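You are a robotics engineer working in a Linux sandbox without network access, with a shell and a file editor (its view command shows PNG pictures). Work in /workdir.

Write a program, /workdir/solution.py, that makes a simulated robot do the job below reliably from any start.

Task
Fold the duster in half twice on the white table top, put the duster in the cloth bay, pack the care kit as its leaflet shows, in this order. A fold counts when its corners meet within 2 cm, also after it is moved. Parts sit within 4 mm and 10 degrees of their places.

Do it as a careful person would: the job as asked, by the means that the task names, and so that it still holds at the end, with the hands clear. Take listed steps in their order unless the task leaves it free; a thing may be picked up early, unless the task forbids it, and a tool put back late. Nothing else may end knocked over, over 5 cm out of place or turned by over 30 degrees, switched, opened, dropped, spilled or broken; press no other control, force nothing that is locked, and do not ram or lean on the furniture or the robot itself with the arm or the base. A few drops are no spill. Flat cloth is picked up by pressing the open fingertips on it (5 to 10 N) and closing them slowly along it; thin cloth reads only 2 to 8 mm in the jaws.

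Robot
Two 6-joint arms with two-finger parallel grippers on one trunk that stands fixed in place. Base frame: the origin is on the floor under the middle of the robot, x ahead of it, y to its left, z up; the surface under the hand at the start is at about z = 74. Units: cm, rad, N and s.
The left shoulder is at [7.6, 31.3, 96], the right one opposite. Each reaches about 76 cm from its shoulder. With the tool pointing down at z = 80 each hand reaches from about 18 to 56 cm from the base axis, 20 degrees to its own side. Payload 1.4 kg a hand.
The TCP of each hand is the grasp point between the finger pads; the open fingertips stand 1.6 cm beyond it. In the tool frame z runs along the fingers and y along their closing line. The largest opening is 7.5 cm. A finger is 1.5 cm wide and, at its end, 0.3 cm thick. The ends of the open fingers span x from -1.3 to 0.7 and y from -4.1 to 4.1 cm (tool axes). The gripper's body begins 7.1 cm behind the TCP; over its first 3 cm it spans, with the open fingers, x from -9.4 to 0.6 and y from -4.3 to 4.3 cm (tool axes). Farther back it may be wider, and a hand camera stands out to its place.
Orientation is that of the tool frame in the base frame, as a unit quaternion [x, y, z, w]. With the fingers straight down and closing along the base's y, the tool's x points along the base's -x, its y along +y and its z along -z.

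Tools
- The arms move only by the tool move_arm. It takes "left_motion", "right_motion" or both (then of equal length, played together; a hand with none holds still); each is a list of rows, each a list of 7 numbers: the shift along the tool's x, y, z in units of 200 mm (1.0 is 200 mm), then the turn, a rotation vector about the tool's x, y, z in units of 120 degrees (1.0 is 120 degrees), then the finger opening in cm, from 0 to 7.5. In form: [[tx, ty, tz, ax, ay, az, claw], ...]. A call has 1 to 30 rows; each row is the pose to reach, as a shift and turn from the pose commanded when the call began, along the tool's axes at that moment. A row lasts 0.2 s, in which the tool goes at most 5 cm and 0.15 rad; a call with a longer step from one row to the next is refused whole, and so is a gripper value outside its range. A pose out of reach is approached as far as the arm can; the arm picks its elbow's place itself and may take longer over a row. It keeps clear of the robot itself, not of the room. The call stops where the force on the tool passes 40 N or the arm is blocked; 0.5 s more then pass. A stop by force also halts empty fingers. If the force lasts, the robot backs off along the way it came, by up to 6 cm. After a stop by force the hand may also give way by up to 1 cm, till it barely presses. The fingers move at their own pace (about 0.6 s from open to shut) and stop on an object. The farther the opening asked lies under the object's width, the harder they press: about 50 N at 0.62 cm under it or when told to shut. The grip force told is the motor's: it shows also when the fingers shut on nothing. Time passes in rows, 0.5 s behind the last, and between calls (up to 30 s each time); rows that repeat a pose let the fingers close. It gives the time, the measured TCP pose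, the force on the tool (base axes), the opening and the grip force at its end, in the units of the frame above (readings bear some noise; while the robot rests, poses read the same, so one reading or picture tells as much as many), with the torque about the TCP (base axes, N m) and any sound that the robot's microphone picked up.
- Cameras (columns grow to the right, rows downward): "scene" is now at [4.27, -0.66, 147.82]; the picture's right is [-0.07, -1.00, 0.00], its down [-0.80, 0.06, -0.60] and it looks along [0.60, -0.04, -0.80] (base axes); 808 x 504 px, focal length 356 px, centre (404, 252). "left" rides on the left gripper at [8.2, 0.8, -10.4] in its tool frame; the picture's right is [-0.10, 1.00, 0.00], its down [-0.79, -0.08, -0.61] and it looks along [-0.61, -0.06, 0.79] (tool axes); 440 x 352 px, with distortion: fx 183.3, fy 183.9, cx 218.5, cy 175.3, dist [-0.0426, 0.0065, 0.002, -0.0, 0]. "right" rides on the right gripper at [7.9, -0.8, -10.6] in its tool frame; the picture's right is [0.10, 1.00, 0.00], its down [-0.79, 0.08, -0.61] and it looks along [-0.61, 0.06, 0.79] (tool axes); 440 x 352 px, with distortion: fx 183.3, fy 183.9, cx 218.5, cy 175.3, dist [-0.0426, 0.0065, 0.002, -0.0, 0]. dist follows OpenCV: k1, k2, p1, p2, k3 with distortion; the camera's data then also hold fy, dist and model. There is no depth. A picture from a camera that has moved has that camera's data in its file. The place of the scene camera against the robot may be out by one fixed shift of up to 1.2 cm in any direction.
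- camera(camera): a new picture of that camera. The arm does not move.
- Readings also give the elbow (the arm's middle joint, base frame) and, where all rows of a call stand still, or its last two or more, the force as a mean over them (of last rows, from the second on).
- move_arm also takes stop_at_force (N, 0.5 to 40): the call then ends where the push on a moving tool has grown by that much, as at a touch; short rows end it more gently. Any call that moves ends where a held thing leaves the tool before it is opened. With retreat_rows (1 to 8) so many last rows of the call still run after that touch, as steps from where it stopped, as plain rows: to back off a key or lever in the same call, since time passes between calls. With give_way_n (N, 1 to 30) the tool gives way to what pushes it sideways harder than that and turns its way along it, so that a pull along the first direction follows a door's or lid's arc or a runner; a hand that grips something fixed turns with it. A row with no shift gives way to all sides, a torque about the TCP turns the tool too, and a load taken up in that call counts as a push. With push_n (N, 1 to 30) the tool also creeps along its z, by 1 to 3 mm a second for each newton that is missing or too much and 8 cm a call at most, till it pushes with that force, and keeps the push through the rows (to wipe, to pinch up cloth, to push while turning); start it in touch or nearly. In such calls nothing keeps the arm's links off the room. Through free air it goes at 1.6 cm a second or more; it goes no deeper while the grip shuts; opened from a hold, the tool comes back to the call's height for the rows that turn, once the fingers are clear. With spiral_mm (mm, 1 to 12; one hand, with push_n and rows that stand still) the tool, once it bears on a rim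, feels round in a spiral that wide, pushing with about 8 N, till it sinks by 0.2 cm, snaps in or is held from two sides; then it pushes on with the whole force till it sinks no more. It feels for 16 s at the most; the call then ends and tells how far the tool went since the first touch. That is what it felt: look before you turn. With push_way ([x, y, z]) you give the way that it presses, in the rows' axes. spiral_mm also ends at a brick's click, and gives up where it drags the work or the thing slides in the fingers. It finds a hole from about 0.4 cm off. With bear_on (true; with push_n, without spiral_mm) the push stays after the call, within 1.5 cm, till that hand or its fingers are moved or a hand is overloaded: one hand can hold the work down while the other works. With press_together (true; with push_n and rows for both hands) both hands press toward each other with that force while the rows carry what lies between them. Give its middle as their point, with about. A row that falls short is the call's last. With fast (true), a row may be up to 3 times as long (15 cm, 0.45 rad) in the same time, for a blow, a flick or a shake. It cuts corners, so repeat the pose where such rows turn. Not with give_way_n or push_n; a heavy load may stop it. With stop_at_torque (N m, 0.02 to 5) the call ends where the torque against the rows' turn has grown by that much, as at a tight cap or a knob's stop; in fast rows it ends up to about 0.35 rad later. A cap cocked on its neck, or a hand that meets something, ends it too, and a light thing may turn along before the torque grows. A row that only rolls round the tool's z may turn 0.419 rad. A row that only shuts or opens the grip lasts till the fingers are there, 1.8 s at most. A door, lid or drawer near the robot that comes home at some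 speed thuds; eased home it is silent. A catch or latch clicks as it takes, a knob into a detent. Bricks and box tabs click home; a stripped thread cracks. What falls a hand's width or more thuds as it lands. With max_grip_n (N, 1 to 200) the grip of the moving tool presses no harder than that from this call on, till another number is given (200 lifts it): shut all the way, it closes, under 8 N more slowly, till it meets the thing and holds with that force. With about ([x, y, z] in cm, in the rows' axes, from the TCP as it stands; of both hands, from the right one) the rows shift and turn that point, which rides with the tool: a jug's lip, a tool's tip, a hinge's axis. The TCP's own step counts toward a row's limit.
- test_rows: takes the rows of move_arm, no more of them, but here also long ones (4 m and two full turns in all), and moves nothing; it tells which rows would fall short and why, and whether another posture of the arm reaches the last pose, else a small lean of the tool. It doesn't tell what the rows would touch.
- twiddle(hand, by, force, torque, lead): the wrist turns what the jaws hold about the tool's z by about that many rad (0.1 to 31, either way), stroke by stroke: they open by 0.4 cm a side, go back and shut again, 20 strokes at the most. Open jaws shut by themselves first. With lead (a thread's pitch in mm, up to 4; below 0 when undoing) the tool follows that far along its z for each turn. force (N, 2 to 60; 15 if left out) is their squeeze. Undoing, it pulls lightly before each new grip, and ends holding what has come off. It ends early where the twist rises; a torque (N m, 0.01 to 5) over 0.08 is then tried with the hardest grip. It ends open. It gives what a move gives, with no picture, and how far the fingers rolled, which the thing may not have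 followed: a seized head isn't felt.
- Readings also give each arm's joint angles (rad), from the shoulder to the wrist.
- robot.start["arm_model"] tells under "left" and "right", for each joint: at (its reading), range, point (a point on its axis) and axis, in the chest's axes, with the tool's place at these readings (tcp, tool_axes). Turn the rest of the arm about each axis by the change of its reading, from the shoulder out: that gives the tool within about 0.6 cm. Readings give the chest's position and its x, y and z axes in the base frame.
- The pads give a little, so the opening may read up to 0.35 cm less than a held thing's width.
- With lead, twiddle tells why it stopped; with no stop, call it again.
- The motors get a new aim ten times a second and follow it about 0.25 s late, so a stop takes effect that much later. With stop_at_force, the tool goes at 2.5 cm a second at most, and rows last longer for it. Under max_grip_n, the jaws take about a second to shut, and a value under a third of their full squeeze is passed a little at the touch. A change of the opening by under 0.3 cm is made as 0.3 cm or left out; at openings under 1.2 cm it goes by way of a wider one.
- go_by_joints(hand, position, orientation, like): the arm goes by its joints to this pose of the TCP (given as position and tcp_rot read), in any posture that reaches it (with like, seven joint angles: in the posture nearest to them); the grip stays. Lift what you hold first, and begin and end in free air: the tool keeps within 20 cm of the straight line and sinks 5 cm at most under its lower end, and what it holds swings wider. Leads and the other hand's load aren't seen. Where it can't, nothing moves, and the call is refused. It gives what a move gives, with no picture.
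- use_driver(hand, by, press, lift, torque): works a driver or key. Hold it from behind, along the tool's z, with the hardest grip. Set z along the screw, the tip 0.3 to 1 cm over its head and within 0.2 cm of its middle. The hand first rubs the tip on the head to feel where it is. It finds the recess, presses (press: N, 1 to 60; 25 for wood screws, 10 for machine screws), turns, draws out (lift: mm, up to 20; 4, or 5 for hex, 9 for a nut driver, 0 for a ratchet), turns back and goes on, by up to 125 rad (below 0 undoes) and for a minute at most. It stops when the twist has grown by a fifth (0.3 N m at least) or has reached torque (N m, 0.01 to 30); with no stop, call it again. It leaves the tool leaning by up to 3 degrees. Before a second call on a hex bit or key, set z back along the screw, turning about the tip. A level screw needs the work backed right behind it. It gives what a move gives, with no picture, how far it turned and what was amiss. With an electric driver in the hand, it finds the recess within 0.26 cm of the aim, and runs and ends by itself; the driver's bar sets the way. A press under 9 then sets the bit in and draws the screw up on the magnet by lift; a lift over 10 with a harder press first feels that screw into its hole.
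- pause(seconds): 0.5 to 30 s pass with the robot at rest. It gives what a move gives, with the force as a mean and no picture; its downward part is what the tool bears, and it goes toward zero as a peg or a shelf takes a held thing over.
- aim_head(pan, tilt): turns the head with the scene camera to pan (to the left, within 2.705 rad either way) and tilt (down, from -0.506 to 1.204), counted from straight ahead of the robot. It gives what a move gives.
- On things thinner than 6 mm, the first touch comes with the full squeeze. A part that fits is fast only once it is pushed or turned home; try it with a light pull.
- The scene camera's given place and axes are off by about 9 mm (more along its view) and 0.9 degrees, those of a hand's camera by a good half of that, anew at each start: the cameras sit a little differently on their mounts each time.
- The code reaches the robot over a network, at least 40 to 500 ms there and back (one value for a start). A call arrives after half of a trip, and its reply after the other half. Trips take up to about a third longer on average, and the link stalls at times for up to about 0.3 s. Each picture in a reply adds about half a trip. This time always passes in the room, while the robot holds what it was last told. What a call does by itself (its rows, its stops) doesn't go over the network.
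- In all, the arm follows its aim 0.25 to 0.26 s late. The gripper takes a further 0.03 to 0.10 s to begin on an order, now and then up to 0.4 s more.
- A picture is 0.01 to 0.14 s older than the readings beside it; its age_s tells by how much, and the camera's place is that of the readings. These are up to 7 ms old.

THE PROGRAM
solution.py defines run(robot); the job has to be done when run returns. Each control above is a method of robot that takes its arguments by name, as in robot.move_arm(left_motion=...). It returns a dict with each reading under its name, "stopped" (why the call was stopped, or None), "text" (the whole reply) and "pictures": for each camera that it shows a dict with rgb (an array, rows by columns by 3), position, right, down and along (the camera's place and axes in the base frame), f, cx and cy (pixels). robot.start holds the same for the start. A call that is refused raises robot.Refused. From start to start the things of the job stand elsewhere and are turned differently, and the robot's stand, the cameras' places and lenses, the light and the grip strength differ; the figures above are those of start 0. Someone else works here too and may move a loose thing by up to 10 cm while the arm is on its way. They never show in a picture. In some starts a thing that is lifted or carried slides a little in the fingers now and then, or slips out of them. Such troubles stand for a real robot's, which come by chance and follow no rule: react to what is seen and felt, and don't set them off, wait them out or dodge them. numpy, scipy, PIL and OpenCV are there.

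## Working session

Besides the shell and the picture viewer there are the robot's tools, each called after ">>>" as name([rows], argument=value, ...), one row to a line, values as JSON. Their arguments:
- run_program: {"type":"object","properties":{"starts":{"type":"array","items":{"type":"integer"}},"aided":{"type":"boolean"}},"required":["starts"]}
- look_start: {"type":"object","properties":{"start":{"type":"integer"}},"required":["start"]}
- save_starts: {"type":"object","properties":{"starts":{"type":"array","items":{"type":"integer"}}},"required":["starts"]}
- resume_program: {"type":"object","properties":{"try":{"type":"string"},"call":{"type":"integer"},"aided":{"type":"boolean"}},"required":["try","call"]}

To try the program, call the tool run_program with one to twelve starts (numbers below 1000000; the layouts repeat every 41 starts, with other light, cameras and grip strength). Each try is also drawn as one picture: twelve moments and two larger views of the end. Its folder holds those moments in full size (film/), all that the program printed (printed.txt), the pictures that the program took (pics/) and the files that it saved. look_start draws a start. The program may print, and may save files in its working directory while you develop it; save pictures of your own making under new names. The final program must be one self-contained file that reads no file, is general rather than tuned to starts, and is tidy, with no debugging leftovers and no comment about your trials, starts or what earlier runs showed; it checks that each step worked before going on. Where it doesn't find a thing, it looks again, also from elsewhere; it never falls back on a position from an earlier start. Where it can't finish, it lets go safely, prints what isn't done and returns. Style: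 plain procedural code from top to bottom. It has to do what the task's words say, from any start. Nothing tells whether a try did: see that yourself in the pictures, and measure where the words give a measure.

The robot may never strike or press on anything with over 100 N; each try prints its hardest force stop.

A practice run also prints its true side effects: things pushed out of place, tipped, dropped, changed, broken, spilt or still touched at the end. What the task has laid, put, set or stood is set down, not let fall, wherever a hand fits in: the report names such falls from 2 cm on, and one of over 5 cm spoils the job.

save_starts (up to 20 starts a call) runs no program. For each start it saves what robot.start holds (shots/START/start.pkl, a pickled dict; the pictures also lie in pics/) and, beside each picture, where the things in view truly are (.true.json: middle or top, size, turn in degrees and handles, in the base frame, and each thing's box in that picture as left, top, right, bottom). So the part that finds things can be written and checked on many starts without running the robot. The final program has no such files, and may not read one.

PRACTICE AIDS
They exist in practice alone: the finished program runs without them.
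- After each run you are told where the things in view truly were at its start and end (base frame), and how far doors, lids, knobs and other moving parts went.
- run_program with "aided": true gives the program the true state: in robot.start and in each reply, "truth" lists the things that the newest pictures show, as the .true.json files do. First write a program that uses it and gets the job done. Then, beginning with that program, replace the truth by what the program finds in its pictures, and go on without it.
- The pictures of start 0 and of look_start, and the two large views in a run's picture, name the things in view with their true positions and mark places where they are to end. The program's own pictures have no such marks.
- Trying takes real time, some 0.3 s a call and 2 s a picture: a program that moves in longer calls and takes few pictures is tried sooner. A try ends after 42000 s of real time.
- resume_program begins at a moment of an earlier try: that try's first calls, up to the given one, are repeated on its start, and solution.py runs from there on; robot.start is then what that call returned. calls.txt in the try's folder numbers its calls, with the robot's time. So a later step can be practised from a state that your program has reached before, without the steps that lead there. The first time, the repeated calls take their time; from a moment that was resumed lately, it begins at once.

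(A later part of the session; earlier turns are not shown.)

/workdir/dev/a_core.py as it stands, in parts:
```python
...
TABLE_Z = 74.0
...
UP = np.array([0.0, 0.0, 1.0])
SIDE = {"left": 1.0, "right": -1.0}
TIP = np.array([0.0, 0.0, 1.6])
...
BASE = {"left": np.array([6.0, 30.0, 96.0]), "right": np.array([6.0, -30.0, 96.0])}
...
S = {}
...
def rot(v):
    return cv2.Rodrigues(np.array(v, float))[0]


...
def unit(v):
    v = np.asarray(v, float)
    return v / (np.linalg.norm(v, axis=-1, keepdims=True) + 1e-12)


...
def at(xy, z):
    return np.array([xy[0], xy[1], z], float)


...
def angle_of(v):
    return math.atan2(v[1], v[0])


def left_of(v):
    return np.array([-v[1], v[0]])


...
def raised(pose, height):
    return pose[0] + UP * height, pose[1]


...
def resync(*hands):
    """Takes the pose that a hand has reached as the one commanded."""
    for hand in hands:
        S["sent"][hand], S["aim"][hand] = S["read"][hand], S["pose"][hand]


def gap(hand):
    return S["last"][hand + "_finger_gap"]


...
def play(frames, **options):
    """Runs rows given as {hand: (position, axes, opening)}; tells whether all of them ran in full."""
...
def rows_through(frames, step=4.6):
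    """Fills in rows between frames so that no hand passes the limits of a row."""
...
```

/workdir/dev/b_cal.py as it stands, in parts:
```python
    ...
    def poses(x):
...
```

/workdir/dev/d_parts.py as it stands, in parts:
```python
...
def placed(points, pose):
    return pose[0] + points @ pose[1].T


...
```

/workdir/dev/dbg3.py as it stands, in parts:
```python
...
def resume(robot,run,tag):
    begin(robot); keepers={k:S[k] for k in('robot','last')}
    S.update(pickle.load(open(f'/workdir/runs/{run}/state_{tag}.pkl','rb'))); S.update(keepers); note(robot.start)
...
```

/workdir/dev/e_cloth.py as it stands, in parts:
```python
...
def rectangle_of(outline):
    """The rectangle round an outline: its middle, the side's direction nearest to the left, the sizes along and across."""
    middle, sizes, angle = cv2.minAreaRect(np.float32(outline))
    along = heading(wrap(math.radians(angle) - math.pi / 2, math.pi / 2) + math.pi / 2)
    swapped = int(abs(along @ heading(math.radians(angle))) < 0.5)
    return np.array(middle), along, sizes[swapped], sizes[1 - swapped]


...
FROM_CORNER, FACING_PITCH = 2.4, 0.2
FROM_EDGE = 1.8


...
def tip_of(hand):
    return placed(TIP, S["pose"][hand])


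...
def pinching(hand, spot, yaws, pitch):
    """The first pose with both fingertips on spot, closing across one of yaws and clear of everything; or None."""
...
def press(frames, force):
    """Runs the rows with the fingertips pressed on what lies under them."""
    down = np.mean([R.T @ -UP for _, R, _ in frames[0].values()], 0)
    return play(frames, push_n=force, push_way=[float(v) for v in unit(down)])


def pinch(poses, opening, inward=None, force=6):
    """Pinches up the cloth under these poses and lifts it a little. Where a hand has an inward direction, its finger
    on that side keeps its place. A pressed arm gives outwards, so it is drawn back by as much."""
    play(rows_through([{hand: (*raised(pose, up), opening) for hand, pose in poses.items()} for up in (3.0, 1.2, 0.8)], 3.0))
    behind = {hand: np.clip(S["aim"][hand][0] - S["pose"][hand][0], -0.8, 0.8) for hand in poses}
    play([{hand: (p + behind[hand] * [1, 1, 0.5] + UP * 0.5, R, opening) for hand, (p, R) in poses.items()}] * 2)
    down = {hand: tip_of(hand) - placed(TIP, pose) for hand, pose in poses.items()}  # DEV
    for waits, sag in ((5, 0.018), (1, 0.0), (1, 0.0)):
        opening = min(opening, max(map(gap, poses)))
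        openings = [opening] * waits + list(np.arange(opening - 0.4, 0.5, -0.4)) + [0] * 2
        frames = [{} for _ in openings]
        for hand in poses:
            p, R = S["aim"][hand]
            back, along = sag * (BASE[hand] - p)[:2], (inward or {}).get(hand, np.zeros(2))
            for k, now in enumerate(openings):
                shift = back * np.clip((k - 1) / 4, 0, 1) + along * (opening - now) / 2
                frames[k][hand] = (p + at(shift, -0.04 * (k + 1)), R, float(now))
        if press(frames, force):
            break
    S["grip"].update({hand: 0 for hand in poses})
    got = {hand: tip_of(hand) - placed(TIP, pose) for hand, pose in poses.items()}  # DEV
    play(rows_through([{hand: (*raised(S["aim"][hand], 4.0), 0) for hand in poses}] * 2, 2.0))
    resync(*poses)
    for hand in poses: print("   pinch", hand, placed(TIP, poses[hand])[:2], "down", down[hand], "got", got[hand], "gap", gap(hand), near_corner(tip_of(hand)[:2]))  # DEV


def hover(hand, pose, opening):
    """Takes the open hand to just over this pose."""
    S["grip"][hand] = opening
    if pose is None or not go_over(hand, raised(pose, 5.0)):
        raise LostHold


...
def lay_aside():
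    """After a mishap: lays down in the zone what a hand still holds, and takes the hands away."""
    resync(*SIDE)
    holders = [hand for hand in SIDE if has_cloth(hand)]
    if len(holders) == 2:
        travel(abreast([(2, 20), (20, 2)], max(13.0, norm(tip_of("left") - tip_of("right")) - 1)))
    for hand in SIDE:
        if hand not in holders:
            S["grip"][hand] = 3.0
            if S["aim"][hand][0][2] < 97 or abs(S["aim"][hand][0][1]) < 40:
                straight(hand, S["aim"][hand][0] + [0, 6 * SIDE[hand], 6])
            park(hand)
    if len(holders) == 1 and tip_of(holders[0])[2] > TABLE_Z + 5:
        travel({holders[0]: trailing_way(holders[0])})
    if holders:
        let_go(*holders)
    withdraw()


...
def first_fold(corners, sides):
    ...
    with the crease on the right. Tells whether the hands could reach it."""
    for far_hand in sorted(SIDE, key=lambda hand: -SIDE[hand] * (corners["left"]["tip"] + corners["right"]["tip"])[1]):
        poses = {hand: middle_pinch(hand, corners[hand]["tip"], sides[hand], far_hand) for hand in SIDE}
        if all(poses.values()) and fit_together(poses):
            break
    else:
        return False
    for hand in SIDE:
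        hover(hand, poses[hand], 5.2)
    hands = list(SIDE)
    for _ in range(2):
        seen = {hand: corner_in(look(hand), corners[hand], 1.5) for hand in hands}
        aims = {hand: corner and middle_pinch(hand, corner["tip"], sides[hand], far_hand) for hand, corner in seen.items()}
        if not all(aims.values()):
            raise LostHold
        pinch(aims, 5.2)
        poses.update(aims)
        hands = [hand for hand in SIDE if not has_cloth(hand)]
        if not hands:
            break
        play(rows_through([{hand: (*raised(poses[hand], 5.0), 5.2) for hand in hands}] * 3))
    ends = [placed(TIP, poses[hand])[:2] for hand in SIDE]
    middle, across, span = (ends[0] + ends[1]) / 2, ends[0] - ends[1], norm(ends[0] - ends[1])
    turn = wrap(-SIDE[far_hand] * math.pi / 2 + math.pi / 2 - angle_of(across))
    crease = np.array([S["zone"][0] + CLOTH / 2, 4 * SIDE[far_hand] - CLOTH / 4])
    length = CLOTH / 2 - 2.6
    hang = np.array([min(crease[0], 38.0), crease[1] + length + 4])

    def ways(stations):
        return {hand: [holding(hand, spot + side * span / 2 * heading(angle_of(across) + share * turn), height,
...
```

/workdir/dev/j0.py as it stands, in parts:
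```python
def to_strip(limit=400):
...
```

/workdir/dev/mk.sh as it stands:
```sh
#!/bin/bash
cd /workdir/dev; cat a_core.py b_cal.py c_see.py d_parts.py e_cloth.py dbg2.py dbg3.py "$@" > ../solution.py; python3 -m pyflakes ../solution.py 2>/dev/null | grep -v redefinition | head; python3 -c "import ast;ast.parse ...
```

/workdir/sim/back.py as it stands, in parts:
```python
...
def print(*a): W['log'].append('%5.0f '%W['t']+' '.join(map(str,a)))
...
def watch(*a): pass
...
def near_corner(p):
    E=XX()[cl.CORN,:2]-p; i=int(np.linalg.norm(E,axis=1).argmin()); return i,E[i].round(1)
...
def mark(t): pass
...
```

```bash
cd /workdir; cat dev/dbg2.py dev/dbg3.py dev/lg.sh dev/sel.py
```

```text
import pickle, builtins
_LOGF=open('log.txt','w')
def print(*a):
    builtins.print('%6.1f'%S.get('last',{}).get('time',0),*a,file=_LOGF); _LOGF.flush()
np.set_printoptions(suppress=True,precision=2,linewidth=200)
d=math.radians
_N=[0]
TN={'pot':'touch up pot','tin':'green beeswax tin','bottle':'worktop oil bottle','cork':'cork block',**{c:c+' filler stick' for c in ("black", "brown", "yellow", "white")}}
def tr():
    t=S.get('truth',{}).get('duster')
    return t and (t['own_corners'],t['lies_open'],t['top_z'])
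def keep(cam,tag,pts=(),shapes=(),k=1):
    _N[0]+=1
    im=cv2.resize(cam['rgb'][:,:,::-1],None,fx=k,fy=k,interpolation=cv2.INTER_CUBIC).copy()
    for p in pts:
        u=(project(cam,p)+.5)*k-.5; cv2.drawMarker(im,(int(round(u[0])),int(round(u[1]))),(255,0,0),cv2.MARKER_CROSS,9,1)
    for sh,pose in shapes:
        _,px,_,ok=edges_seen(sh,cam,pose[0][None],pose[1])
        for u in (px[ok]+.5)*k-.5: cv2.circle(im,(int(round(u[0])),int(round(u[1]))),0,(255,255,0),-1)
    cv2.imwrite(f's{_N[0]:03d}_{tag}.png',im if cam['name']=='scene' else im[::-1,::-1])
def snap(name='scene',tag=''):
    c=picture(name); keep(c,name+tag); print('snap',_N[0],name,tag,tr()); return c
def st(h,tag=''):
    l=S['last']; print(tag,h,'p',S['pose'][h][0],'aim',S['aim'][h][0],'F',l[h+'_ft_force'],'T',l[h+'_wrist_torque'],'gap',l[h+'_finger_gap'],l[h+'_gripper_force'],l['stopped'])
def top(tag='',cam=None,pts=(),k=7,c=None):
    cam=cam or picture('scene'); _N[0]+=1
    c=c if c is not None else S['zone']['middle']
    x1,y1=c[0]+25,c[1]+25
    X,Y=np.meshgrid(x1-np.arange(50*k)/k,y1-np.arange(50*k)/k,indexing='ij')
    im=sample(cam['rgb'],project(cam,np.stack([X,Y,0*X+74.2],-1)))[:,:,::-1].copy()
    t=S['truth'].get('duster')
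    if t:
        for i,q in enumerate(t['own_corners']): cv2.putText(im,str(i),(int((y1-q[1])*k)-4,int((x1-q[0])*k)+4),0,0.5,(255,0,0),1)
    for q in pts: cv2.drawMarker(im,(int((y1-q[1])*k),int((x1-q[0])*k)),(0,160,0),cv2.MARKER_CROSS,9,1)
    cv2.imwrite(f's{_N[0]:03d}_{tag}.png',im)
    print('top',_N[0],tag,tr())
    return cam
def dist():
    if not tr(): return
    C=np.array(tr()[0]); print('   dist',[round(norm(C[i]-C[j]),1) for i,j in((0,1),(1,2),(2,3),(3,0),(0,2),(1,3))])
def dump(tag):
    pickle.dump({k:v for k,v in S.items() if k not in('robot','last')},open(f'state_{tag}.pkl','wb'))

def top(tag='',cam=None,outline=None,k=6,c=None,pts=()):
    cam=cam or picture('scene'); _N[0]+=1
    c=c if c is not None else S['zone']+[14,0]
    x1,y1=c[0]+24,c[1]+25
    X,Y=np.meshgrid(x1-np.arange(48*k)/k,y1-np.arange(50*k)/k,indexing='ij')
    im=sample(cam['rgb'],project(cam,np.stack([X,Y,0*X+74.2],-1)))[:,:,::-1].copy()
    px=lambda q:(int((y1-q[1])*k),int((x1-q[0])*k))
    t=S['truth'].get('duster'); off=gauge()
    if t:
        for i,q in enumerate(t['own_corners']):
            u=px(np.array(q[:2])+off); cv2.putText(im,str(i),(u[0]-4,u[1]+4),0,0.45,(255,0,0),1)
    if outline is not None:
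        for q in corners_of(outline):
            if q['flaw']<1.5: cv2.line(im,px(q['tip']-q['inward']*2.5),px(q['tip']-q['inward']*1),(0,160,0) if q['flaw']<1 else (0,0,255),2)
    for q in pts: cv2.drawMarker(im,px(q),(0,160,0),cv2.MARKER_CROSS,9,1)
    cv2.imwrite(f's{_N[0]:03d}_T{tag}.png',im)
    print('top',_N[0],tag,tr(),'area',outline is not None and round(area_of(outline)), dists())
    return cam
def gauge():
    t=S['truth'].get('care kit caddy')
    if t and 'gauge' not in S: S['gauge']=S['caddy'][0][:2]-t['centre'][:2]
    return S.get('gauge',np.zeros(2))
def dists():
    if not tr(): return
    C=np.array(tr()[0]); return [round(norm(C[i]-C[j]),1) for i,j in((0,1),(1,2),(2,3),(3,0),(0,2),(1,3))]
def near_corner(p):
    if not tr(): return
    E=np.array(tr()[0])[:,:2]+gauge()-p; i=int(np.linalg.norm(E,axis=1).argmin()); return i,E[i].round(1)
def resume(robot,run,tag):
    begin(robot); keepers={k:S[k] for k in('robot','last')}
    S.update(pickle.load(open(f'/workdir/runs/{run}/state_{tag}.pkl','rb'))); S.update(keepers); note(robot.start)
def mark(tag):
    note(S['robot'].pause(seconds=0.5)); dump(tag); print('MARK',tag)
def watch(hand, tag):
    keep(look(hand), hand + '_' + tag.replace(' ', '')); print(tag, tr(), dists(), gap(hand), 'tip', tip_of(hand))
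def pairs(ahead):
    if not tr(): return
    C=np.array(tr()[0]); A=np.array([[*ahead,0],[*left_of(ahead),0],[0,0,1]]); m=C.mean(0); m[2]=74
    return 'in frame', ((C-m)@A.T).round(1).tolist()
#!/bin/bash
# lg.sh run_glob [keep regex] [width]: compact log
cd /workdir; for d in runs/$1; do echo "== $d"; grep -E "${2:-.}" $d/log.txt | sed 's/array//g; s/np.float64//g; s/, /,/g; s/  */ /g' | cut -c1-${3:-170}; done
"""sel.py regex size run_dir...: montage of the debug pictures whose names match; one row per run."""
import sys,glob,cv2,numpy as np,os,re
rx,H=re.compile(sys.argv[1]),int(sys.argv[2]); rows=[]
for a in sys.argv[3:]:
    d,*r=a.split(':'); lo,hi=map(int,r) if r else (0,999)
    for dd in sorted(glob.glob('/workdir/runs/'+d)):
        cur=[]
        for f in sorted(glob.glob(dd+'/s[0-9]*.png')):
            b=os.path.basename(f)
            if not (lo<=int(b[1:4])<=hi and rx.search(b)): continue
            im=cv2.imread(f)
            if im.shape[:2]==(352,440) and not os.environ.get('FULL'): im=im[70:330,80:360]
            im=cv2.resize(im,(im.shape[1]*H//im.shape[0],H),interpolation=cv2.INTER_AREA)
            cv2.putText(im,('' if cur else dd.split('start')[-1]+': ')+b[1:-4].lstrip('0'),(2,12),0,0.42,(0,0,255),1)
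            if cur and sum(c.shape[1] for c in cur)+im.shape[1]>int(os.environ.get('W',2000)): rows.append(np.hstack(cur)); cur=[]
            cur.append(im)
        if cur: rows.append(np.hstack(cur))
W=max(r.shape[1] for r in rows)
cv2.imwrite('/tmp/m.png',np.vstack([np.pad(r,((0,0),(0,W-r.shape[1]),(0,0))) for r in rows]))
```

```bash
cd /workdir; W=1600 python3 dev/sel.py shut 200 052_start11
```

```text
(no output)
```

View /tmp/m.png

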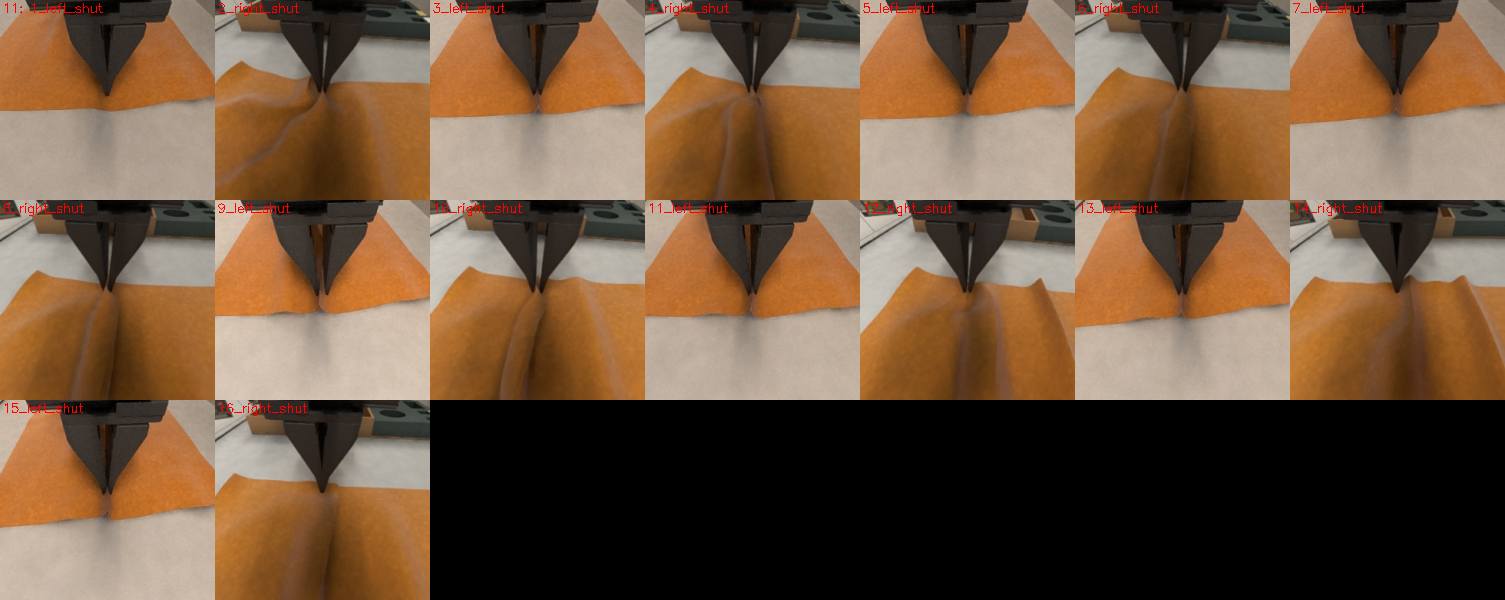

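```bash
cd /workdir
python3 - <<'E'
import re
s=open('dev/e_cloth.py').read()
a=s.index('def pinch(poses'); b=s.index('def hover(')
s=s[:a]+'''def bear_evenly(hands, opening, force):
    """Presses the open fingertips down and rolls the hands till both tips bear alike. A pressed arm gives outwards,
    so it is drawn back by as much."""
    for turn in range(5):
        axes = {hand: unit(np.cross(S["pose"][hand][1][:, 1], UP)) for hand in hands}
        twists = {hand: axes[hand] @ S["last"][hand + "_wrist_torque"] * (turn > 0) for hand in hands}
        print("   twists", twists, [S["last"][hand + "_ft_force"][2] for hand in hands]) if turn else None  # DEV
        if turn and max(map(abs, twists.values())) < 0.07:
            return
        frames = [{} for _ in range(3 if turn else 6)]
        for hand in hands:
            p, R = S["aim"][hand]
            for k, frame in enumerate(frames):
                back = 0.018 * (BASE[hand] - p)[:2] * np.clip((k - 1) / 4, 0, 1) * (turn == 0)
                frame[hand] = (p + at(back, -0.04 * (k + 1)), rot(0.1 * twists[hand] * axes[hand]) @ R, opening)
        press(frames, force)


def pinch(poses, opening, inward=None, force=6):
    """Pinches up the cloth under these poses and lifts it a little. Where a hand has an inward direction, its finger
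    on that side keeps its place."""
    play(rows_through([{hand: (*raised(pose, up), opening) for hand, pose in poses.items()} for up in (3.0, 1.2, 0.8)], 3.0))
    behind = {hand: np.clip(S["aim"][hand][0] - S["pose"][hand][0], -0.8, 0.8) for hand in poses}
    play([{hand: (p + behind[hand] * [1, 1, 0.5] + UP * 0.5, R, opening) for hand, (p, R) in poses.items()}] * 2)
    bear_evenly(list(poses), opening, force)
    down = {hand: tip_of(hand) - placed(TIP, pose) for hand, pose in poses.items()}  # DEV
    for _ in range(3):
        opening = min(opening, max(map(gap, poses)))
        openings = [opening] + list(np.arange(opening - 0.4, 0.5, -0.4)) + [0] * 2
        frames = [{} for _ in openings]
        for hand in poses:
            p, R = S["aim"][hand]
            along = (inward or {}).get(hand, np.zeros(2))
            for k, now in enumerate(openings):
                frames[k][hand] = (p + at(along * (opening - now) / 2, -0.04 * (k + 1)), R, float(now))
        if press(frames, force):
            break
    S["grip"].update({hand: 0 for hand in poses})
    got = {hand: tip_of(hand) - placed(TIP, pose) for hand, pose in poses.items()}  # DEV
    play(rows_through([{hand: (*raised(S["aim"][hand], 4.0), 0) for hand in poses}] * 2, 2.0))
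    resync(*poses)
    for hand in poses: print("   pinch", hand, placed(TIP, poses[hand])[:2], "down", down[hand], "got", got[hand], "gap", gap(hand), near_corner(tip_of(hand)[:2]))  # DEV


'''+s[b:]
s=s.replace("tip_of(holders[0])[2] > TABLE_Z + 5:","tip_of(holders[0])[2] > TABLE_Z + 8:")
s=s.replace('''        hover(hand, poses[hand], 5.2)
    hands = list(SIDE)''','''        hover(hand, poses[hand], GATHER)
    hands = list(SIDE)''').replace("        pinch(aims, 5.2)","        pinch(aims, GATHER)").replace('''(*raised(poses[hand], 5.0), 5.2) for hand in hands}] * 3))
    ends''','''(*raised(poses[hand], 5.0), GATHER) for hand in hands}] * 3))
    else:
        raise LostHold
    ends''').replace("FROM_EDGE = 1.8\n","FROM_EDGE, GATHER = 1.8, 4.4\n")
open('dev/e_cloth.py','w').write(s)
E
cat dev/j0.py dev/j1.py; cat dev/h0.py; grep -n "def go_over" -A32 dev/d_parts.py; grep -n "def obstacles" -A40 dev/d_parts.py
```

```text
def to_strip(limit=400):
    t0, steps = S['last']['time'], 0
    while S['last']['time'] < t0 + limit:
        try:
            withdraw()
            outline = see_cloth('loop')
            note_duster(outline)
            edge = area_of(outline) > 560 and near_edge(outline)
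            sides = edge and side_hems(outline, edge)
            print('EDGE' if edge else 'no edge', steps, sides)
            if sides and first_fold(edge, sides):
                withdraw()
                outline = see_cloth('strip')
                print('STRIP', rectangle_of(outline), pairs(heading(0)))
                return outline
            steps += 1
            spread_more(outline, 0.5 * (steps - 1))
        except LostHold:
            print('LOST', gap('left'), gap('right')); lay_aside(); steps += 1

def run(robot):
    resume(robot, '050_start11', 'edge22')
    to_strip(150)
    mark('strip')

def press_rows(frames, force):
    down = np.mean([R.T @ -UP for _, R, _ in frames[0].values()], 0)
    return play(frames, push_n=force, push_way=[float(v) for v in unit(down)])


def turn_duster(outline):
    middle, along, length, width = rectangle_of(outline)
    goal = S["zone"] + [length / 2, 0]
    frames = []
    for share in np.linspace(0, 1, 20):
        angle = angle_of(along) + share * (-0.08 - angle_of(along))
        centre = middle + share * (goal - middle)
        frames.append({hand: (*leaning(hand, centre + side * 9 * heading(angle), 0.5,
                                       rot([-0.3 * side * share, 0, 0]) @ tool(angle + (0.47 if side < 0 else -1.38))), 0)
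                       for hand, side in SIDE.items()})
    for hand in SIDE:
        S["grip"][hand] = 0
        go_over(hand, raised(frames[0][hand][:2], 4))
    for hand in SIDE: keep(look(hand), hand + '_before')
    play(rows_through([{hand: (p + UP * up, R, 0) for hand, (p, R, _) in frames[0].items()} for up in (1.5, 0.3, 0.3)], 2.0))
    print(press_rows(frames[:1] * 5 + frames + frames[-1:] * 2, 4))
    for hand in SIDE: st(hand, 'turned'); print(tip_of(hand), placed(TIP, frames[-1][hand][:2])); watch(hand, 'turned')
    travel({hand: [raised(S["aim"][hand], 4), (S["aim"][hand][0] + [0, 10 * side, 12], S["aim"][hand][1])] for hand, side in SIDE.items()}); resync(*SIDE)
    park(*SIDE)


def grip_rows(poses, inward, openings, start, sag=0.0):
    """Rows in which the fingers move while the inner one keeps its place."""
    return [{hand: (p + at(inward * (start - opening) / 2 - sag * heading(bearing(hand, p)) * np.clip((k - 1) / 4, 0, 1), -0.04 * (k + 1)), R, float(opening))
             for hand, (p, R) in poses.items()} for k, opening in enumerate(openings)]


def scoop_end(outline, inset=2.4, depth=3.6, outside=1.4, pitch=0.62, still=1.0):
    middle, along, width, length = rectangle_of(outline)
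    ahead = -left_of(along); opening = depth + outside
    poses, spots = {}, {}
    for hand, side in SIDE.items():
        corner = middle + along * side * width / 2 - ahead * length / 2
        spots[hand] = corner - along * side * inset + ahead * (depth - outside) / 2
        R = tool(angle_of(-along * side), pitch)
        poses[hand] = (at(spots[hand], TABLE_Z) - R @ TIP + UP * 0.7 * math.sin(pitch), R)
        S["grip"][hand] = opening
        print(hand, corner, near_corner(corner), go_over(hand, raised(poses[hand], 4.0)))
    for hand in SIDE:
        view = look(hand); seen = cloth_outline(view, spots[hand], 9, CLOTH_Z + 0.15)
        shift = shift_seen(outline, seen, spots[hand]); print('shift', shift)
        keep(view, hand + "_aim", [at(q + shift, CLOTH_Z) for q in outline[::6] if norm(q - spots[hand]) < 5.5])
        poses[hand] = (poses[hand][0] + at(shift, 0), poses[hand][1])
    play(rows_through([{hand: (*raised(poses[hand], up), opening) for hand in SIDE} for up in (2.5, 1.2, 0.6)], 3.0))
    print('down', [tip_of(h) - placed(TIP, poses[h]) for h in SIDE])
    here = {hand: S["aim"][hand] for hand in SIDE}
    print(press_rows(grip_rows(here, ahead * still, [opening] * 5 + list(np.arange(opening - 0.4, 0.5, -0.4)) + [0] * 2, opening, 0.7), 6))
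    for hand in SIDE: st(hand, 'shut'); print(tip_of(hand) - placed(TIP, poses[hand])); watch(hand, 'shut')
    travel({hand: [raised(S["aim"][hand], 4.0)] * 2 for hand in SIDE}, 2.0); resync(*SIDE)
    for hand in SIDE: watch(hand, 'up')
    return ahead


def fold_away(outline, inset=2.4, depth=3.6, pitch=0.62):
    middle, along, width, length = rectangle_of(outline)
    ahead = -left_of(along)
    corners = {hand: middle + along * side * (width / 2 - 0.3) + ahead * (length / 2 - 0.3) for hand, side in SIDE.items()}
    shifts = {hand: np.zeros(2) for hand in SIDE}
    for stations in ([(22, 5), (18, 9), (12, 11), (8, 8.5)], [(5, 5.8), (2.5, 3.6)], [(0.8, 2.4), (0, 1.8)]):
        carry_cloth({hand: [holding(hand, corners[hand] + shifts[hand] - along * side * inset - ahead * (depth + rest), height,
                                    angle_of(-along * side), pitch, ahead) for rest, height in stations] for hand, side in SIDE.items()}, 2.0)
        for hand in SIDE:
            view = look(hand); seen = cloth_outline(view, corners[hand], 9, CLOTH_Z + 0.1)
            if seen is not None and stations[-1][0]:
                shifts[hand] = shift_seen(outline, seen, corners[hand] + ahead * 2.5)
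            print("over", hand, corners[hand], shifts[hand], near_corner(corners[hand] + shifts[hand]), "tip", tip_of(hand), tr())
            keep(view, hand + "_over", [at(corners[hand] + shifts[hand], CLOTH_Z)])
    return ahead


def spread_release(inward, opening=4.5, force=3):
    here = {hand: raised(S["aim"][hand], -0.7) for hand in SIDE}
    print(press_rows(grip_rows(here, inward, [0] * 4 + list(np.arange(0.6, opening, 0.5)) + [opening] * 2, 0), force))
    for hand in SIDE: st(hand, 'open'); watch(hand, 'open')
    travel({hand: [raised(S["aim"][hand], 6.0)] for hand in SIDE}, 2.0); resync(*SIDE)
    for hand in SIDE: watch(hand, 'free')


def leaning(hand, spot, height, R):
    tip, axis = at(spot, TABLE_Z + height), at(left_of(heading(bearing(hand, spot))), 0)
    for lean in np.arange(0, 1.2, 0.04):
        leant = rot(-lean * axis) @ R
        if margin(hand, tip - leant @ TIP, leant) > 0.1:
            break
    return tip - leant @ TIP, leant


def sweep_release(out, low=1.2, opening=2.4, reach=5.5):
    """Opens with the inner finger still, then sweeps it outwards over the hem."""
    start = {hand: (S["aim"][hand][0] + UP * (TABLE_Z + low - tip_of(hand)[2]), S["aim"][hand][1]) for hand in SIDE}
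    steps = [(0, 0, 0), (0, 0, 0), (0.3, 0, 0.7), (0.6, 0, 1.3), (0.9, 0, 1.9), (opening / 2, 0, opening), (opening / 2, 0, opening)]
    steps += [(opening / 2 + x, 0, opening) for x in np.arange(0.6, reach, 0.6)]
    play([{hand: (p + at(out * x, up), R, w) for hand, (p, R) in start.items()} for x, up, w in steps])
    for hand in SIDE: st(hand, 'open'); watch(hand, 'open')
    travel({hand: [raised(S["aim"][hand], 6.0)] for hand in SIDE}, 2.0); resync(*SIDE)
    for hand in SIDE: watch(hand, 'free')


def to_bay(outline, depth=4.8, outside=1.2, lateral=0.0, t=0.2, still=1.0, force=8, high=9.0):
    hand = "right"
    middle, along, width, length = rectangle_of(outline)
    ahead = -left_of(along); opening = depth + outside
    spot = middle - along * (width / 2 - 0.3 - (depth - outside) / 2) + ahead * lateral
    pose = pinching(hand, spot, [angle_of(ahead)], 0.1)
    pitch = math.asin(pose[1][:2, 2] @ ahead)
    S["grip"][hand] = opening
    go_over(hand, raised(pose, 5.0))
    view = look(hand); seen = cloth_outline(view, spot, 9, CLOTH_Z + 0.4)
    shift = shift_seen(outline, seen, spot); print('shift', shift)
    keep(view, hand + "_aim", [at(q + shift, CLOTH_Z + 0.4) for q in outline[::6] if norm(q - spot) < 5.5])
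    R = pose[1] @ rot([-t / opening, 0, 0])
    pose = (placed(TIP, pose) + at(along * (shift @ along), 0) - R @ TIP, R)
    play(rows_through([{hand: (*raised(pose, up), opening)} for up in (3.0, 1.6, 1.0)], 3.0))
    print(press_rows(grip_rows({hand: S["aim"][hand]}, along * still, [opening] * 5 + list(np.arange(opening - 0.4, 0.5, -0.4)) + [0] * 2, opening, 0.7), force))
    st(hand, 'shut'); watch(hand, 'shut')
    here = tip_of(hand)[:2]
    travel({hand: [raised(S["aim"][hand], 4.0)] * 2}, 2.0); resync(hand); watch(hand, 'up')
    centre, ahead = placed(np.array([BAY_X - 0.7, 0, 0]), S["caddy"])[:2], S["caddy"][1][:2, 0]
    along, yaw = left_of(ahead), angle_of(ahead)
    way = lambda stations: {hand: [holding(hand, centre + along * y + ahead * lateral, h, yaw, pitch, ahead) for y, h in stations]}
    carry_cloth(way([(min((here - centre) @ along - 3, 22), 4), (16, high - 1), (12, high)]), 1.5); watch(hand, 'before')
    carry_cloth(way([(7, high - 1), (3, 5.2)]), 1.2); watch(hand, 'wall')
    carry_cloth(way([(0, 3.2), (-4, 2.0)]), 1.2); watch(hand, 'in')
    p, R = S["aim"][hand]
    play([{hand: (p - at(along * w / 2, 0), R, w)} for w in (0.6, 1.2, 1.8, 2.4, 3.0, 3.6, 3.6)])
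    travel({hand: [raised(S["aim"][hand], 7.0)]}, 2.0); watch(hand, 'free')
    print('BAY', pairs(ahead))
232:def go_over(hand, goal, load=None):
233-    """Takes the hand to goal: empty over the top of everything, with a load (its points) as low as is safe."""
234-    points, things = hand_points(S["grip"][hand]), obstacles()
235-    points = points if load is None else np.vstack([points, load])
236-    ends = (S["aim"][hand], goal)
237-    for level in np.arange(TABLE_Z + (13 if load is None else 2.5), TABLE_Z + 15, 1.5):
238-        way = [raised(pose, max(0.0, level - placed(points, pose)[:, 2].min())) for pose in ends]
239-        way[1:1] = [(at([30, pose[0][1]], pose[0][2]), pose[1]) for pose in way
240-                    if pose[0][0] < 29 and abs(pose[0][1]) < 48 and norm(goal[0][:2] - ends[0][0][:2]) > 6]
241-        frames = frames_along({hand: way}, 2.0)[len(frames_along({hand: way[:1]}, 2.0)):]
242-        if all(clearance(placed(points, frame[hand][:2]), things) > 1.4 for frame in frames):
243-            break
244-    way = [with_room(hand, way[0]), *way[1:-1], with_room(hand, way[-1])]
245-    return travel({hand: [raised(ends[0], 1.0), *way, goal]})
246-
247-
248-def settle(hand, goal, step=2.0):
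249-    """Moves to goal and takes up once what the soft joints leave between the command and the pose."""
250-    whole = straight(hand, *goal, step=step)
251-    behind = goal[0] - S["pose"][hand][0]
252-    if whole and 0.12 < norm(behind) < 1.0:
253-        whole = straight(hand, goal[0] + behind, goal[1])
254-    return whole
255-
256-
257-def closer_look(name, view, pose, radius):
258-    """The part's pose in a hand's picture if it still rests the same way near pose, or is hidden there; else None."""
259-    shape = PARTS[name]
260-    if behind_plate(view["tool"], pose[0]):
261-        return pose
262-    turns = [0.0] if shape["round"] and is_upright(pose) else np.arange(-0.3, 0.31, 0.15)
263-    score, found = best_pose(shape, [view], grid(pose[0][:2] - radius, pose[0][:2] + radius, 0.2), pose[0][2],
264-                             [rot([0, 0, turn]) @ pose[1] for turn in turns], shaded=True)
20:def obstacles(without=()):
21-    """Everything that a hand has to keep off, by name."""
22-    x, y = S["table"]
23-    things = {name: (pose, PARTS[name]["size"] / 2, PARTS[name]["round"]) for name, pose in S["parts"].items()}
24-    things["caddy"] = (raised(S["caddy"], 1.55), np.append(CADDY_HALF, 1.55), False)
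25-    things["bay"] = (chain(S["caddy"], (np.array([BAY_X, 0, 2.0]), np.eye(3))), np.array([11.0, 11.0, 2.0]), False)
26-    things["plate"] = block((-20, -PLATE[1], 78), PLATE - [0.5, 0, 0.5])
27-    things["leaflet"] = block((x + 8, y - 54, 70), (x + 34, y + 1, 101))
28-    things["next table"] = block((0, y + 61, 70), (x + 40, y + 120, 78))
29-    if S["duster"] is not None:
30-        things["duster"] = S["duster"]
31-    return {name: thing for name, thing in things.items() if name not in without}
32-
33-
34-def distances(points, thing):
35-    (p, R), half, is_round = thing
36-    q = (points - p) @ R
37-    over = np.abs(q) - half
38-    if is_round:
39-        over = np.stack([np.hypot(q[..., 0], q[..., 1]) - half[0], over[..., 2]], -1)
40-    return np.linalg.norm(np.maximum(over, 0), axis=-1) + np.minimum(over.max(-1), 0)
41-
42-
43-def clearance(points, things):
44-    return min(float(distances(points, thing).min()) for thing in things.values())
45-
46-
47-def hand_points(opening):
48-    """Points on the fingers, the gripper's body and its camera, in tool axes."""
49-    body = [[-4.4 + 5 * math.cos(a), 5 * math.sin(a), z] for a in np.arange(10) * math.pi / 5
50-            for z in (-7.1, -10.0, -14.0, -18.0)]
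51-    rail = [[x, y, -7.1] for x in (0.6, -2.0, -4.5, -7.0) for y in np.linspace(-7, 7, 7)]
52-    camera = [[8.6 + x, y, -11.4 + z] for x in (-1.7, 1.7) for y in (-2.2, 0, 2.2) for z in (-1.7, 1.7)]
53-    return np.vstack([finger_points(opening, 1), finger_points(opening, -1), body, rail, camera, [[4.0, 0, -11.0]]])
54-
55-
56-def placed(points, pose):
57-    return pose[0] + points @ pose[1].T
58-
59-
60-def table_spots(step, border):
```

```bash
cd /workdir; cat > dev/j3.py <<'E'

def run(robot):
    resume(robot, '050_start11', 'edge22')
    outline = to_strip(100)
    mark('strip')
    middle, along, width, length = rectangle_of(outline)
    ahead = -left_of(along)
    for x, w, force, inset in ((0, 4.4, 6, 1.8), (-7, 6.0, 9, 1.8), (7, 7.4, 6, 1.8), (0, 6.0, 4, 1.0)):
        spot = middle + ahead * x + along * (width / 2 - inset)
        pose = pinching('left', spot, [angle_of(-along)], 0.62)
        hover('left', pose, w)
        pinch({'left': pose}, w, None, force)
        watch('left', 'two')
        play(rows_through([{'left': (*raised(pose, 0.4), 0)}] * 2, 2.0))
        play([{'left': (*raised(pose, 0.0), float(o))} for o in np.arange(0.6, w + 0.1, 0.4)])
        play(rows_through([{'left': (*raised(pose, 5), w)}] * 2, 2.0))
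        watch('left', 'after')
E
dev/mk.sh j0.py j3.py
```

```text
(no output)
```

>>> resume_program(try="050_start11", call=292, aided=true)

```text
start 11: the program ran to its end; ended at 633 s after 108 calls; force stops 0; side effects: none; picture: runs/053_start11/film.png
truly, at the start (base frame, cm): duster middle [52.4, -10.5, 76.5], its own corners [[47.9, -13.5, 74.1], [56.0, -19.0, 74.1], [47.2, -16.3, 78.2], [48.5, 1.3, 74.1]], 22% lying open; white table top top [56.0, -12.0, 74.0], turned -90.0 degrees; cloth bay top [49.5, -44.5, 74.4], turned -90.0 degrees; worktop oil bottle middle [30.3, 18.4, 79.6], turned 161.0 degrees; green beeswax tin middle [56.3, 16.6, 76.3], turned 119.0 degrees; touch up pot middle [37.6, 0.8, 76.9], turned 123.0 degrees; cork block middle [27.1, 9.8, 77.7], turned 121.0 degrees; brown filler stick middle [44.5, 14.9, 77.0], turned -80.0 degrees; white filler stick middle [51.9, 28.7, 77.0], turned 129.0 degrees; black filler stick middle [38.8, 24.9, 77.0], turned -58.0 degrees; yellow filler stick middle [68.0, 16.4, 77.0], turned -164.0 degrees; care kit caddy middle [43.1, -44.5, 75.7], turned -90.0 degrees; folded shorts middle [41.0, 68.8, 76.4], turned -89.0 degrees; folded shorts middle [40.4, 67.9, 74.8], turned -91.0 degrees
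truly, at the end (base frame, cm): duster middle [41.5, -3.9, 74.6], its own corners [[53.2, 2.7, 74.6], [51.1, 4.0, 74.2], [34.1, 6.1, 74.1], [30.8, 4.4, 74.1]], 44% lying open; white table top top [56.0, -12.0, 74.0], turned -90.0 degrees; cloth bay top [49.5, -44.5, 74.4], turned -90.0 degrees; worktop oil bottle middle [33.9, 32.2, 79.6], turned -168.0 degrees; touch up pot middle [30.0, 22.2, 76.9], turned 148.0 degrees; white filler stick middle [51.9, 28.7, 77.0], turned 129.0 degrees; black filler stick middle [38.8, 24.9, 77.0], turned -58.0 degrees; care kit caddy middle [43.1, -44.5, 75.7], turned -90.0 degrees
```

```bash
cd /workdir; dev/lg.sh '053*' . 220; W=1800 python3 dev/sel.py . 220 '053*'
```

```text
== runs/053_start11
 442.6 top 1 loop ([[28.2,-22.2,74.2],[56.3,-21.0,75.5],[55.9,7.6,75.4],[27.3,7.2,74.9]],0.99,75.7) area 851 [28.2,28.6,28.6,29.4,40.7,40.5]
 442.6 EDGE 0 {'left': ([1. ,0.02]),'right': ([1. ,0.04])}
 458.9 corner left 0.80 [26.65 7.11] [-0.9 0. ] 0.06 (3,([ 0.3,-0. ]))
 458.9 corner right 0.75 [ 27.04 -21.84] [ 0.2 -0.6] 0.06 (0,([-0.3, 0.1]))
 464.3 twists {'left': (-0.2089570836353078),'right': (-0.19100614373579583)} [6.8,6.5]
 465.7 twists {'left': (-0.11896376590307921),'right': (-0.15949738524980037)} [6.8,7.0]
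 467.0 twists {'left': (-0.05952391108313966),'right': (0.09111838989285934)} [6.6,6.8]
 468.4 twists {'left': (0.0413699195331274),'right': (0.08031591982791349)} [7.7,9.6]
 481.3 pinch left [40.03 5.57] down [-0.05 0.19 -0.11] got [ 0.26 0.14 -0.09] gap 0.21 (3,([-13.2, 0.9]))
 481.3 pinch right [ 41.41 -20.12] down [-0.05 0.02 0.18] got [0.03 0.03 0.18] gap 0.24 (0,([-13.3, -2. ]))
 483.5 hang ([[42.1,-22.0,75.6],[43.6,-21.4,75.8],[41.8,7.7,75.9],[39.6,7.4,75.9]],0.1,90.1) [1.6,29.2,2.2,29.5,29.7,29.1] 0.21 tip [39.97 5.68 88.55]
 483.5 hang ([[42.9,-21.9,75.6],[44.4,-21.3,75.9],[42.6,7.8,76.1],[40.2,7.4,76.0]],0.1,90.2) [1.6,29.2,2.4,29.4,29.7,29.0] 0.24 tip [ 41.56 -20.24 88.59]
 489.1 PLAY None ['right hand out of reach,approached as far as the arm can: row 20 (row 20: the arm would meet the other arm; short by 1.7 cm and 0.087 rad)']
 490.0 PLAY stopped in row 1 (left hand): the arm was blocked (arm near the other arm); the commanded pose is now the measured one []
 490.0 turned ([[54.6,1.9,76.7],[53.9,3.3,76.5],[24.7,5.7,76.2],[25.1,3.5,76.3]],0.12,90.5) [1.6,29.3,2.2,29.5,30.1,28.8] 0.21 tip [25.38 4.55 88.93]
 490.0 turned ([[54.6,1.8,76.7],[53.9,3.3,76.5],[24.6,5.7,76.2],[25.1,3.5,76.3]],0.12,90.5) [1.7,29.4,2.3,29.6,30.3,28.8] 0.24 tip [51.07 2.62 88.98]
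 492.4 PLAY None ['right hand out of reach,approached as far as the arm can: row 4 (row 4: the arm would meet the other arm; short by 1.3 cm and 0.035 rad)']
 495.6 down ([[55.1,1.3,74.3],[54.6,1.7,74.4],[25.4,0.9,75.2],[25.5,-0.2,74.1]],0.49,77.1) [0.6,29.2,1.6,29.6,29.7,29.2] 0.21 tip [ 26.67 -11.23 75.46]
 495.6 down ([[55.1,1.3,74.3],[54.6,1.7,74.4],[25.4,0.9,75.2],[25.5,-0.2,74.1]],0.49,77.1) [0.6,29.2,1.6,29.6,29.7,29.2] 0.24 tip [ 52.33 -11.16 75.31]
 500.9 PLAY None ['left hand out of reach,approached as far as the arm can: row 3 (row 3: the arm would meet the other arm; short by 1.4 cm and 0.017 rad)']
 500.9 free ([[56.6,-2.5,74.4],[56.1,-2.0,74.4],[27.2,1.4,75.2],[27.1,0.7,74.1]],0.52,75.5) [0.7,29.1,1.3,29.7,29.7,29.1] 2.76 tip [ 26.35 -15.8 78.2 ]
 500.9 free ([[56.6,-2.5,74.4],[56.1,-2.0,74.4],[27.2,1.4,75.2],[27.1,0.7,74.1]],0.52,75.5) [0.7,29.1,1.3,29.7,29.7,29.1] 2.76 tip [ 51.99 -15.87 80. ]
 508.6 top 12 strip ([[56.6,-2.5,74.4],[56.1,-2.0,74.4],[27.2,1.4,75.2],[27.1,0.7,74.1]],0.52,75.5) area 430 [0.7,29.1,1.3,29.7,29.7,29.1]
 508.6 STRIP (([39.84,-7.45]),([0.12,0.99]),14.993664741516113,30.145221710205078) ('in frame',[[14.8,-1.9,0.4],[14.4,-1.4,0.4],[-14.6,2.0,1.2],[-14.6,1.3,0.1]])
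 510.4 MARK strip
 523.4 twists {'left': (-0.1152171038324606)} [3.3]
 524.8 twists {'left': (-0.13494525410569058)} [5.7]
 526.1 twists {'left': (-0.14137760138907474)} [6.4]
 527.5 twists {'left': (-0.16586723237915138)} [7.4]
 534.4 pinch left [40.5 -1.79] down [-0.02 -0.65 0.07] got [ 0.23 -1.18 -0.01] gap 0.18 (3,([-13.5, 2.1]))
 534.4 two ([[55.9,-1.9,74.4],[53.0,0.4,74.5],[28.6,2.5,74.7],[27.2,1.1,74.1]],0.48,76.3) [3.7,24.5,2.1,28.9,27.7,25.8] 0.18 tip [39.34 -1.48 75.03]
 540.4 after ([[56.0,-1.9,74.5],[53.9,-0.1,74.3],[29.9,3.5,74.4],[27.2,1.1,74.1]],0.5,76.4) [2.8,24.3,3.6,29.0,26.7,26.7] 4.5 tip [40.64 -1.73 79.59]
 547.4 twists {'left': (-0.2640784045892815)} [7.7]
 548.8 twists {'left': (-0.26402591202904696)} [9.6]
 550.1 twists {'left': (-0.030225602690744556)} [9.3]
 554.6 PLAY stopped in row 14 (left hand): the held thing left the tool; the commanded pose is now the measured one []
 558.7 pinch left [33.55 -0.98] down [ 0.27 -0.84 0.06] got [ 1.89 -3.15 0.17] gap 0.27 (2,([-5.7, 6.3]))
 558.7 two ([[54.1,-0.6,74.3],[52.2,0.8,74.3],[33.1,1.4,74.1],[29.6,0.6,74.1]],0.45,77.7) [2.4,19.1,3.6,24.5,21.1,22.6] 0.27 tip [34.32 -2.85 75.81]
 565.8 after ([[54.2,-0.5,74.3],[52.4,1.0,74.3],[33.3,4.1,74.1],[28.8,2.5,74.1]],0.47,76.9) [2.3,19.4,4.8,25.6,21.4,23.6] 6.06 tip [33.72 -1.09 79.48]
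 573.3 twists {'left': (-0.22868813630345902)} [3.7]
 574.6 twists {'left': (-0.11924896829944706)} [3.8]
 576.0 twists {'left': (-0.1866849226421912)} [5.0]
 577.3 twists {'left': (0.036364534631439634)} [5.5]
 584.1 pinch left [47.45 -2.61] down [ 0.07 -0.29 0.02] got [ 0.68 -1.1 -0.02] gap 0.27 (1,([4.4,3.3]))
 584.1 two ([[51.7,0.4,74.6],[50.1,1.4,74.4],[32.6,4.7,74.1],[28.3,2.6,74.1]],0.42,76.9) [1.9,17.8,4.8,23.5,19.6,21.8] 0.27 tip [46.76 -2.43 74.72]
 600.4 after ([[53.2,0.7,74.4],[51.9,1.7,74.3],[32.5,4.8,74.1],[28.1,2.5,74.1]],0.45,76.7) [1.6,19.6,5.0,25.2,21.1,23.8] 7.38 tip [47.36 -2.38 79.18]
 607.5 twists {'left': (-0.21030927836342328)} [5.5]
 608.8 twists {'left': (-0.14137326674035783)} [4.6]
 610.2 twists {'left': (-0.12261972308091885)} [4.8]
 611.6 twists {'left': (0.09486594818713226)} [5.4]
 621.3 pinch left [40.59 -1. ] down [ 0.12 -0.16 0.05] got [ 0.22 -0.6 0.08] gap 0.3 (2,([-8.3, 5.1]))
 621.3 two ([[53.2,2.8,74.4],[51.0,4.1,74.1],[32.3,6.0,74.1],[29.2,4.0,74.1]],0.44,79.0) [2.6,18.8,3.7,24.0,21.1,21.8] 0.3 tip [39.53 -0.4 75.93]
 632.8 after ([[53.2,2.7,74.6],[51.1,4.0,74.2],[34.1,6.1,74.1],[30.8,4.4,74.1]],0.44,78.8) [2.5,17.1,3.7,22.5,19.4,20.3] 6.09 tip [40.79 -0.97 79.43]
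```

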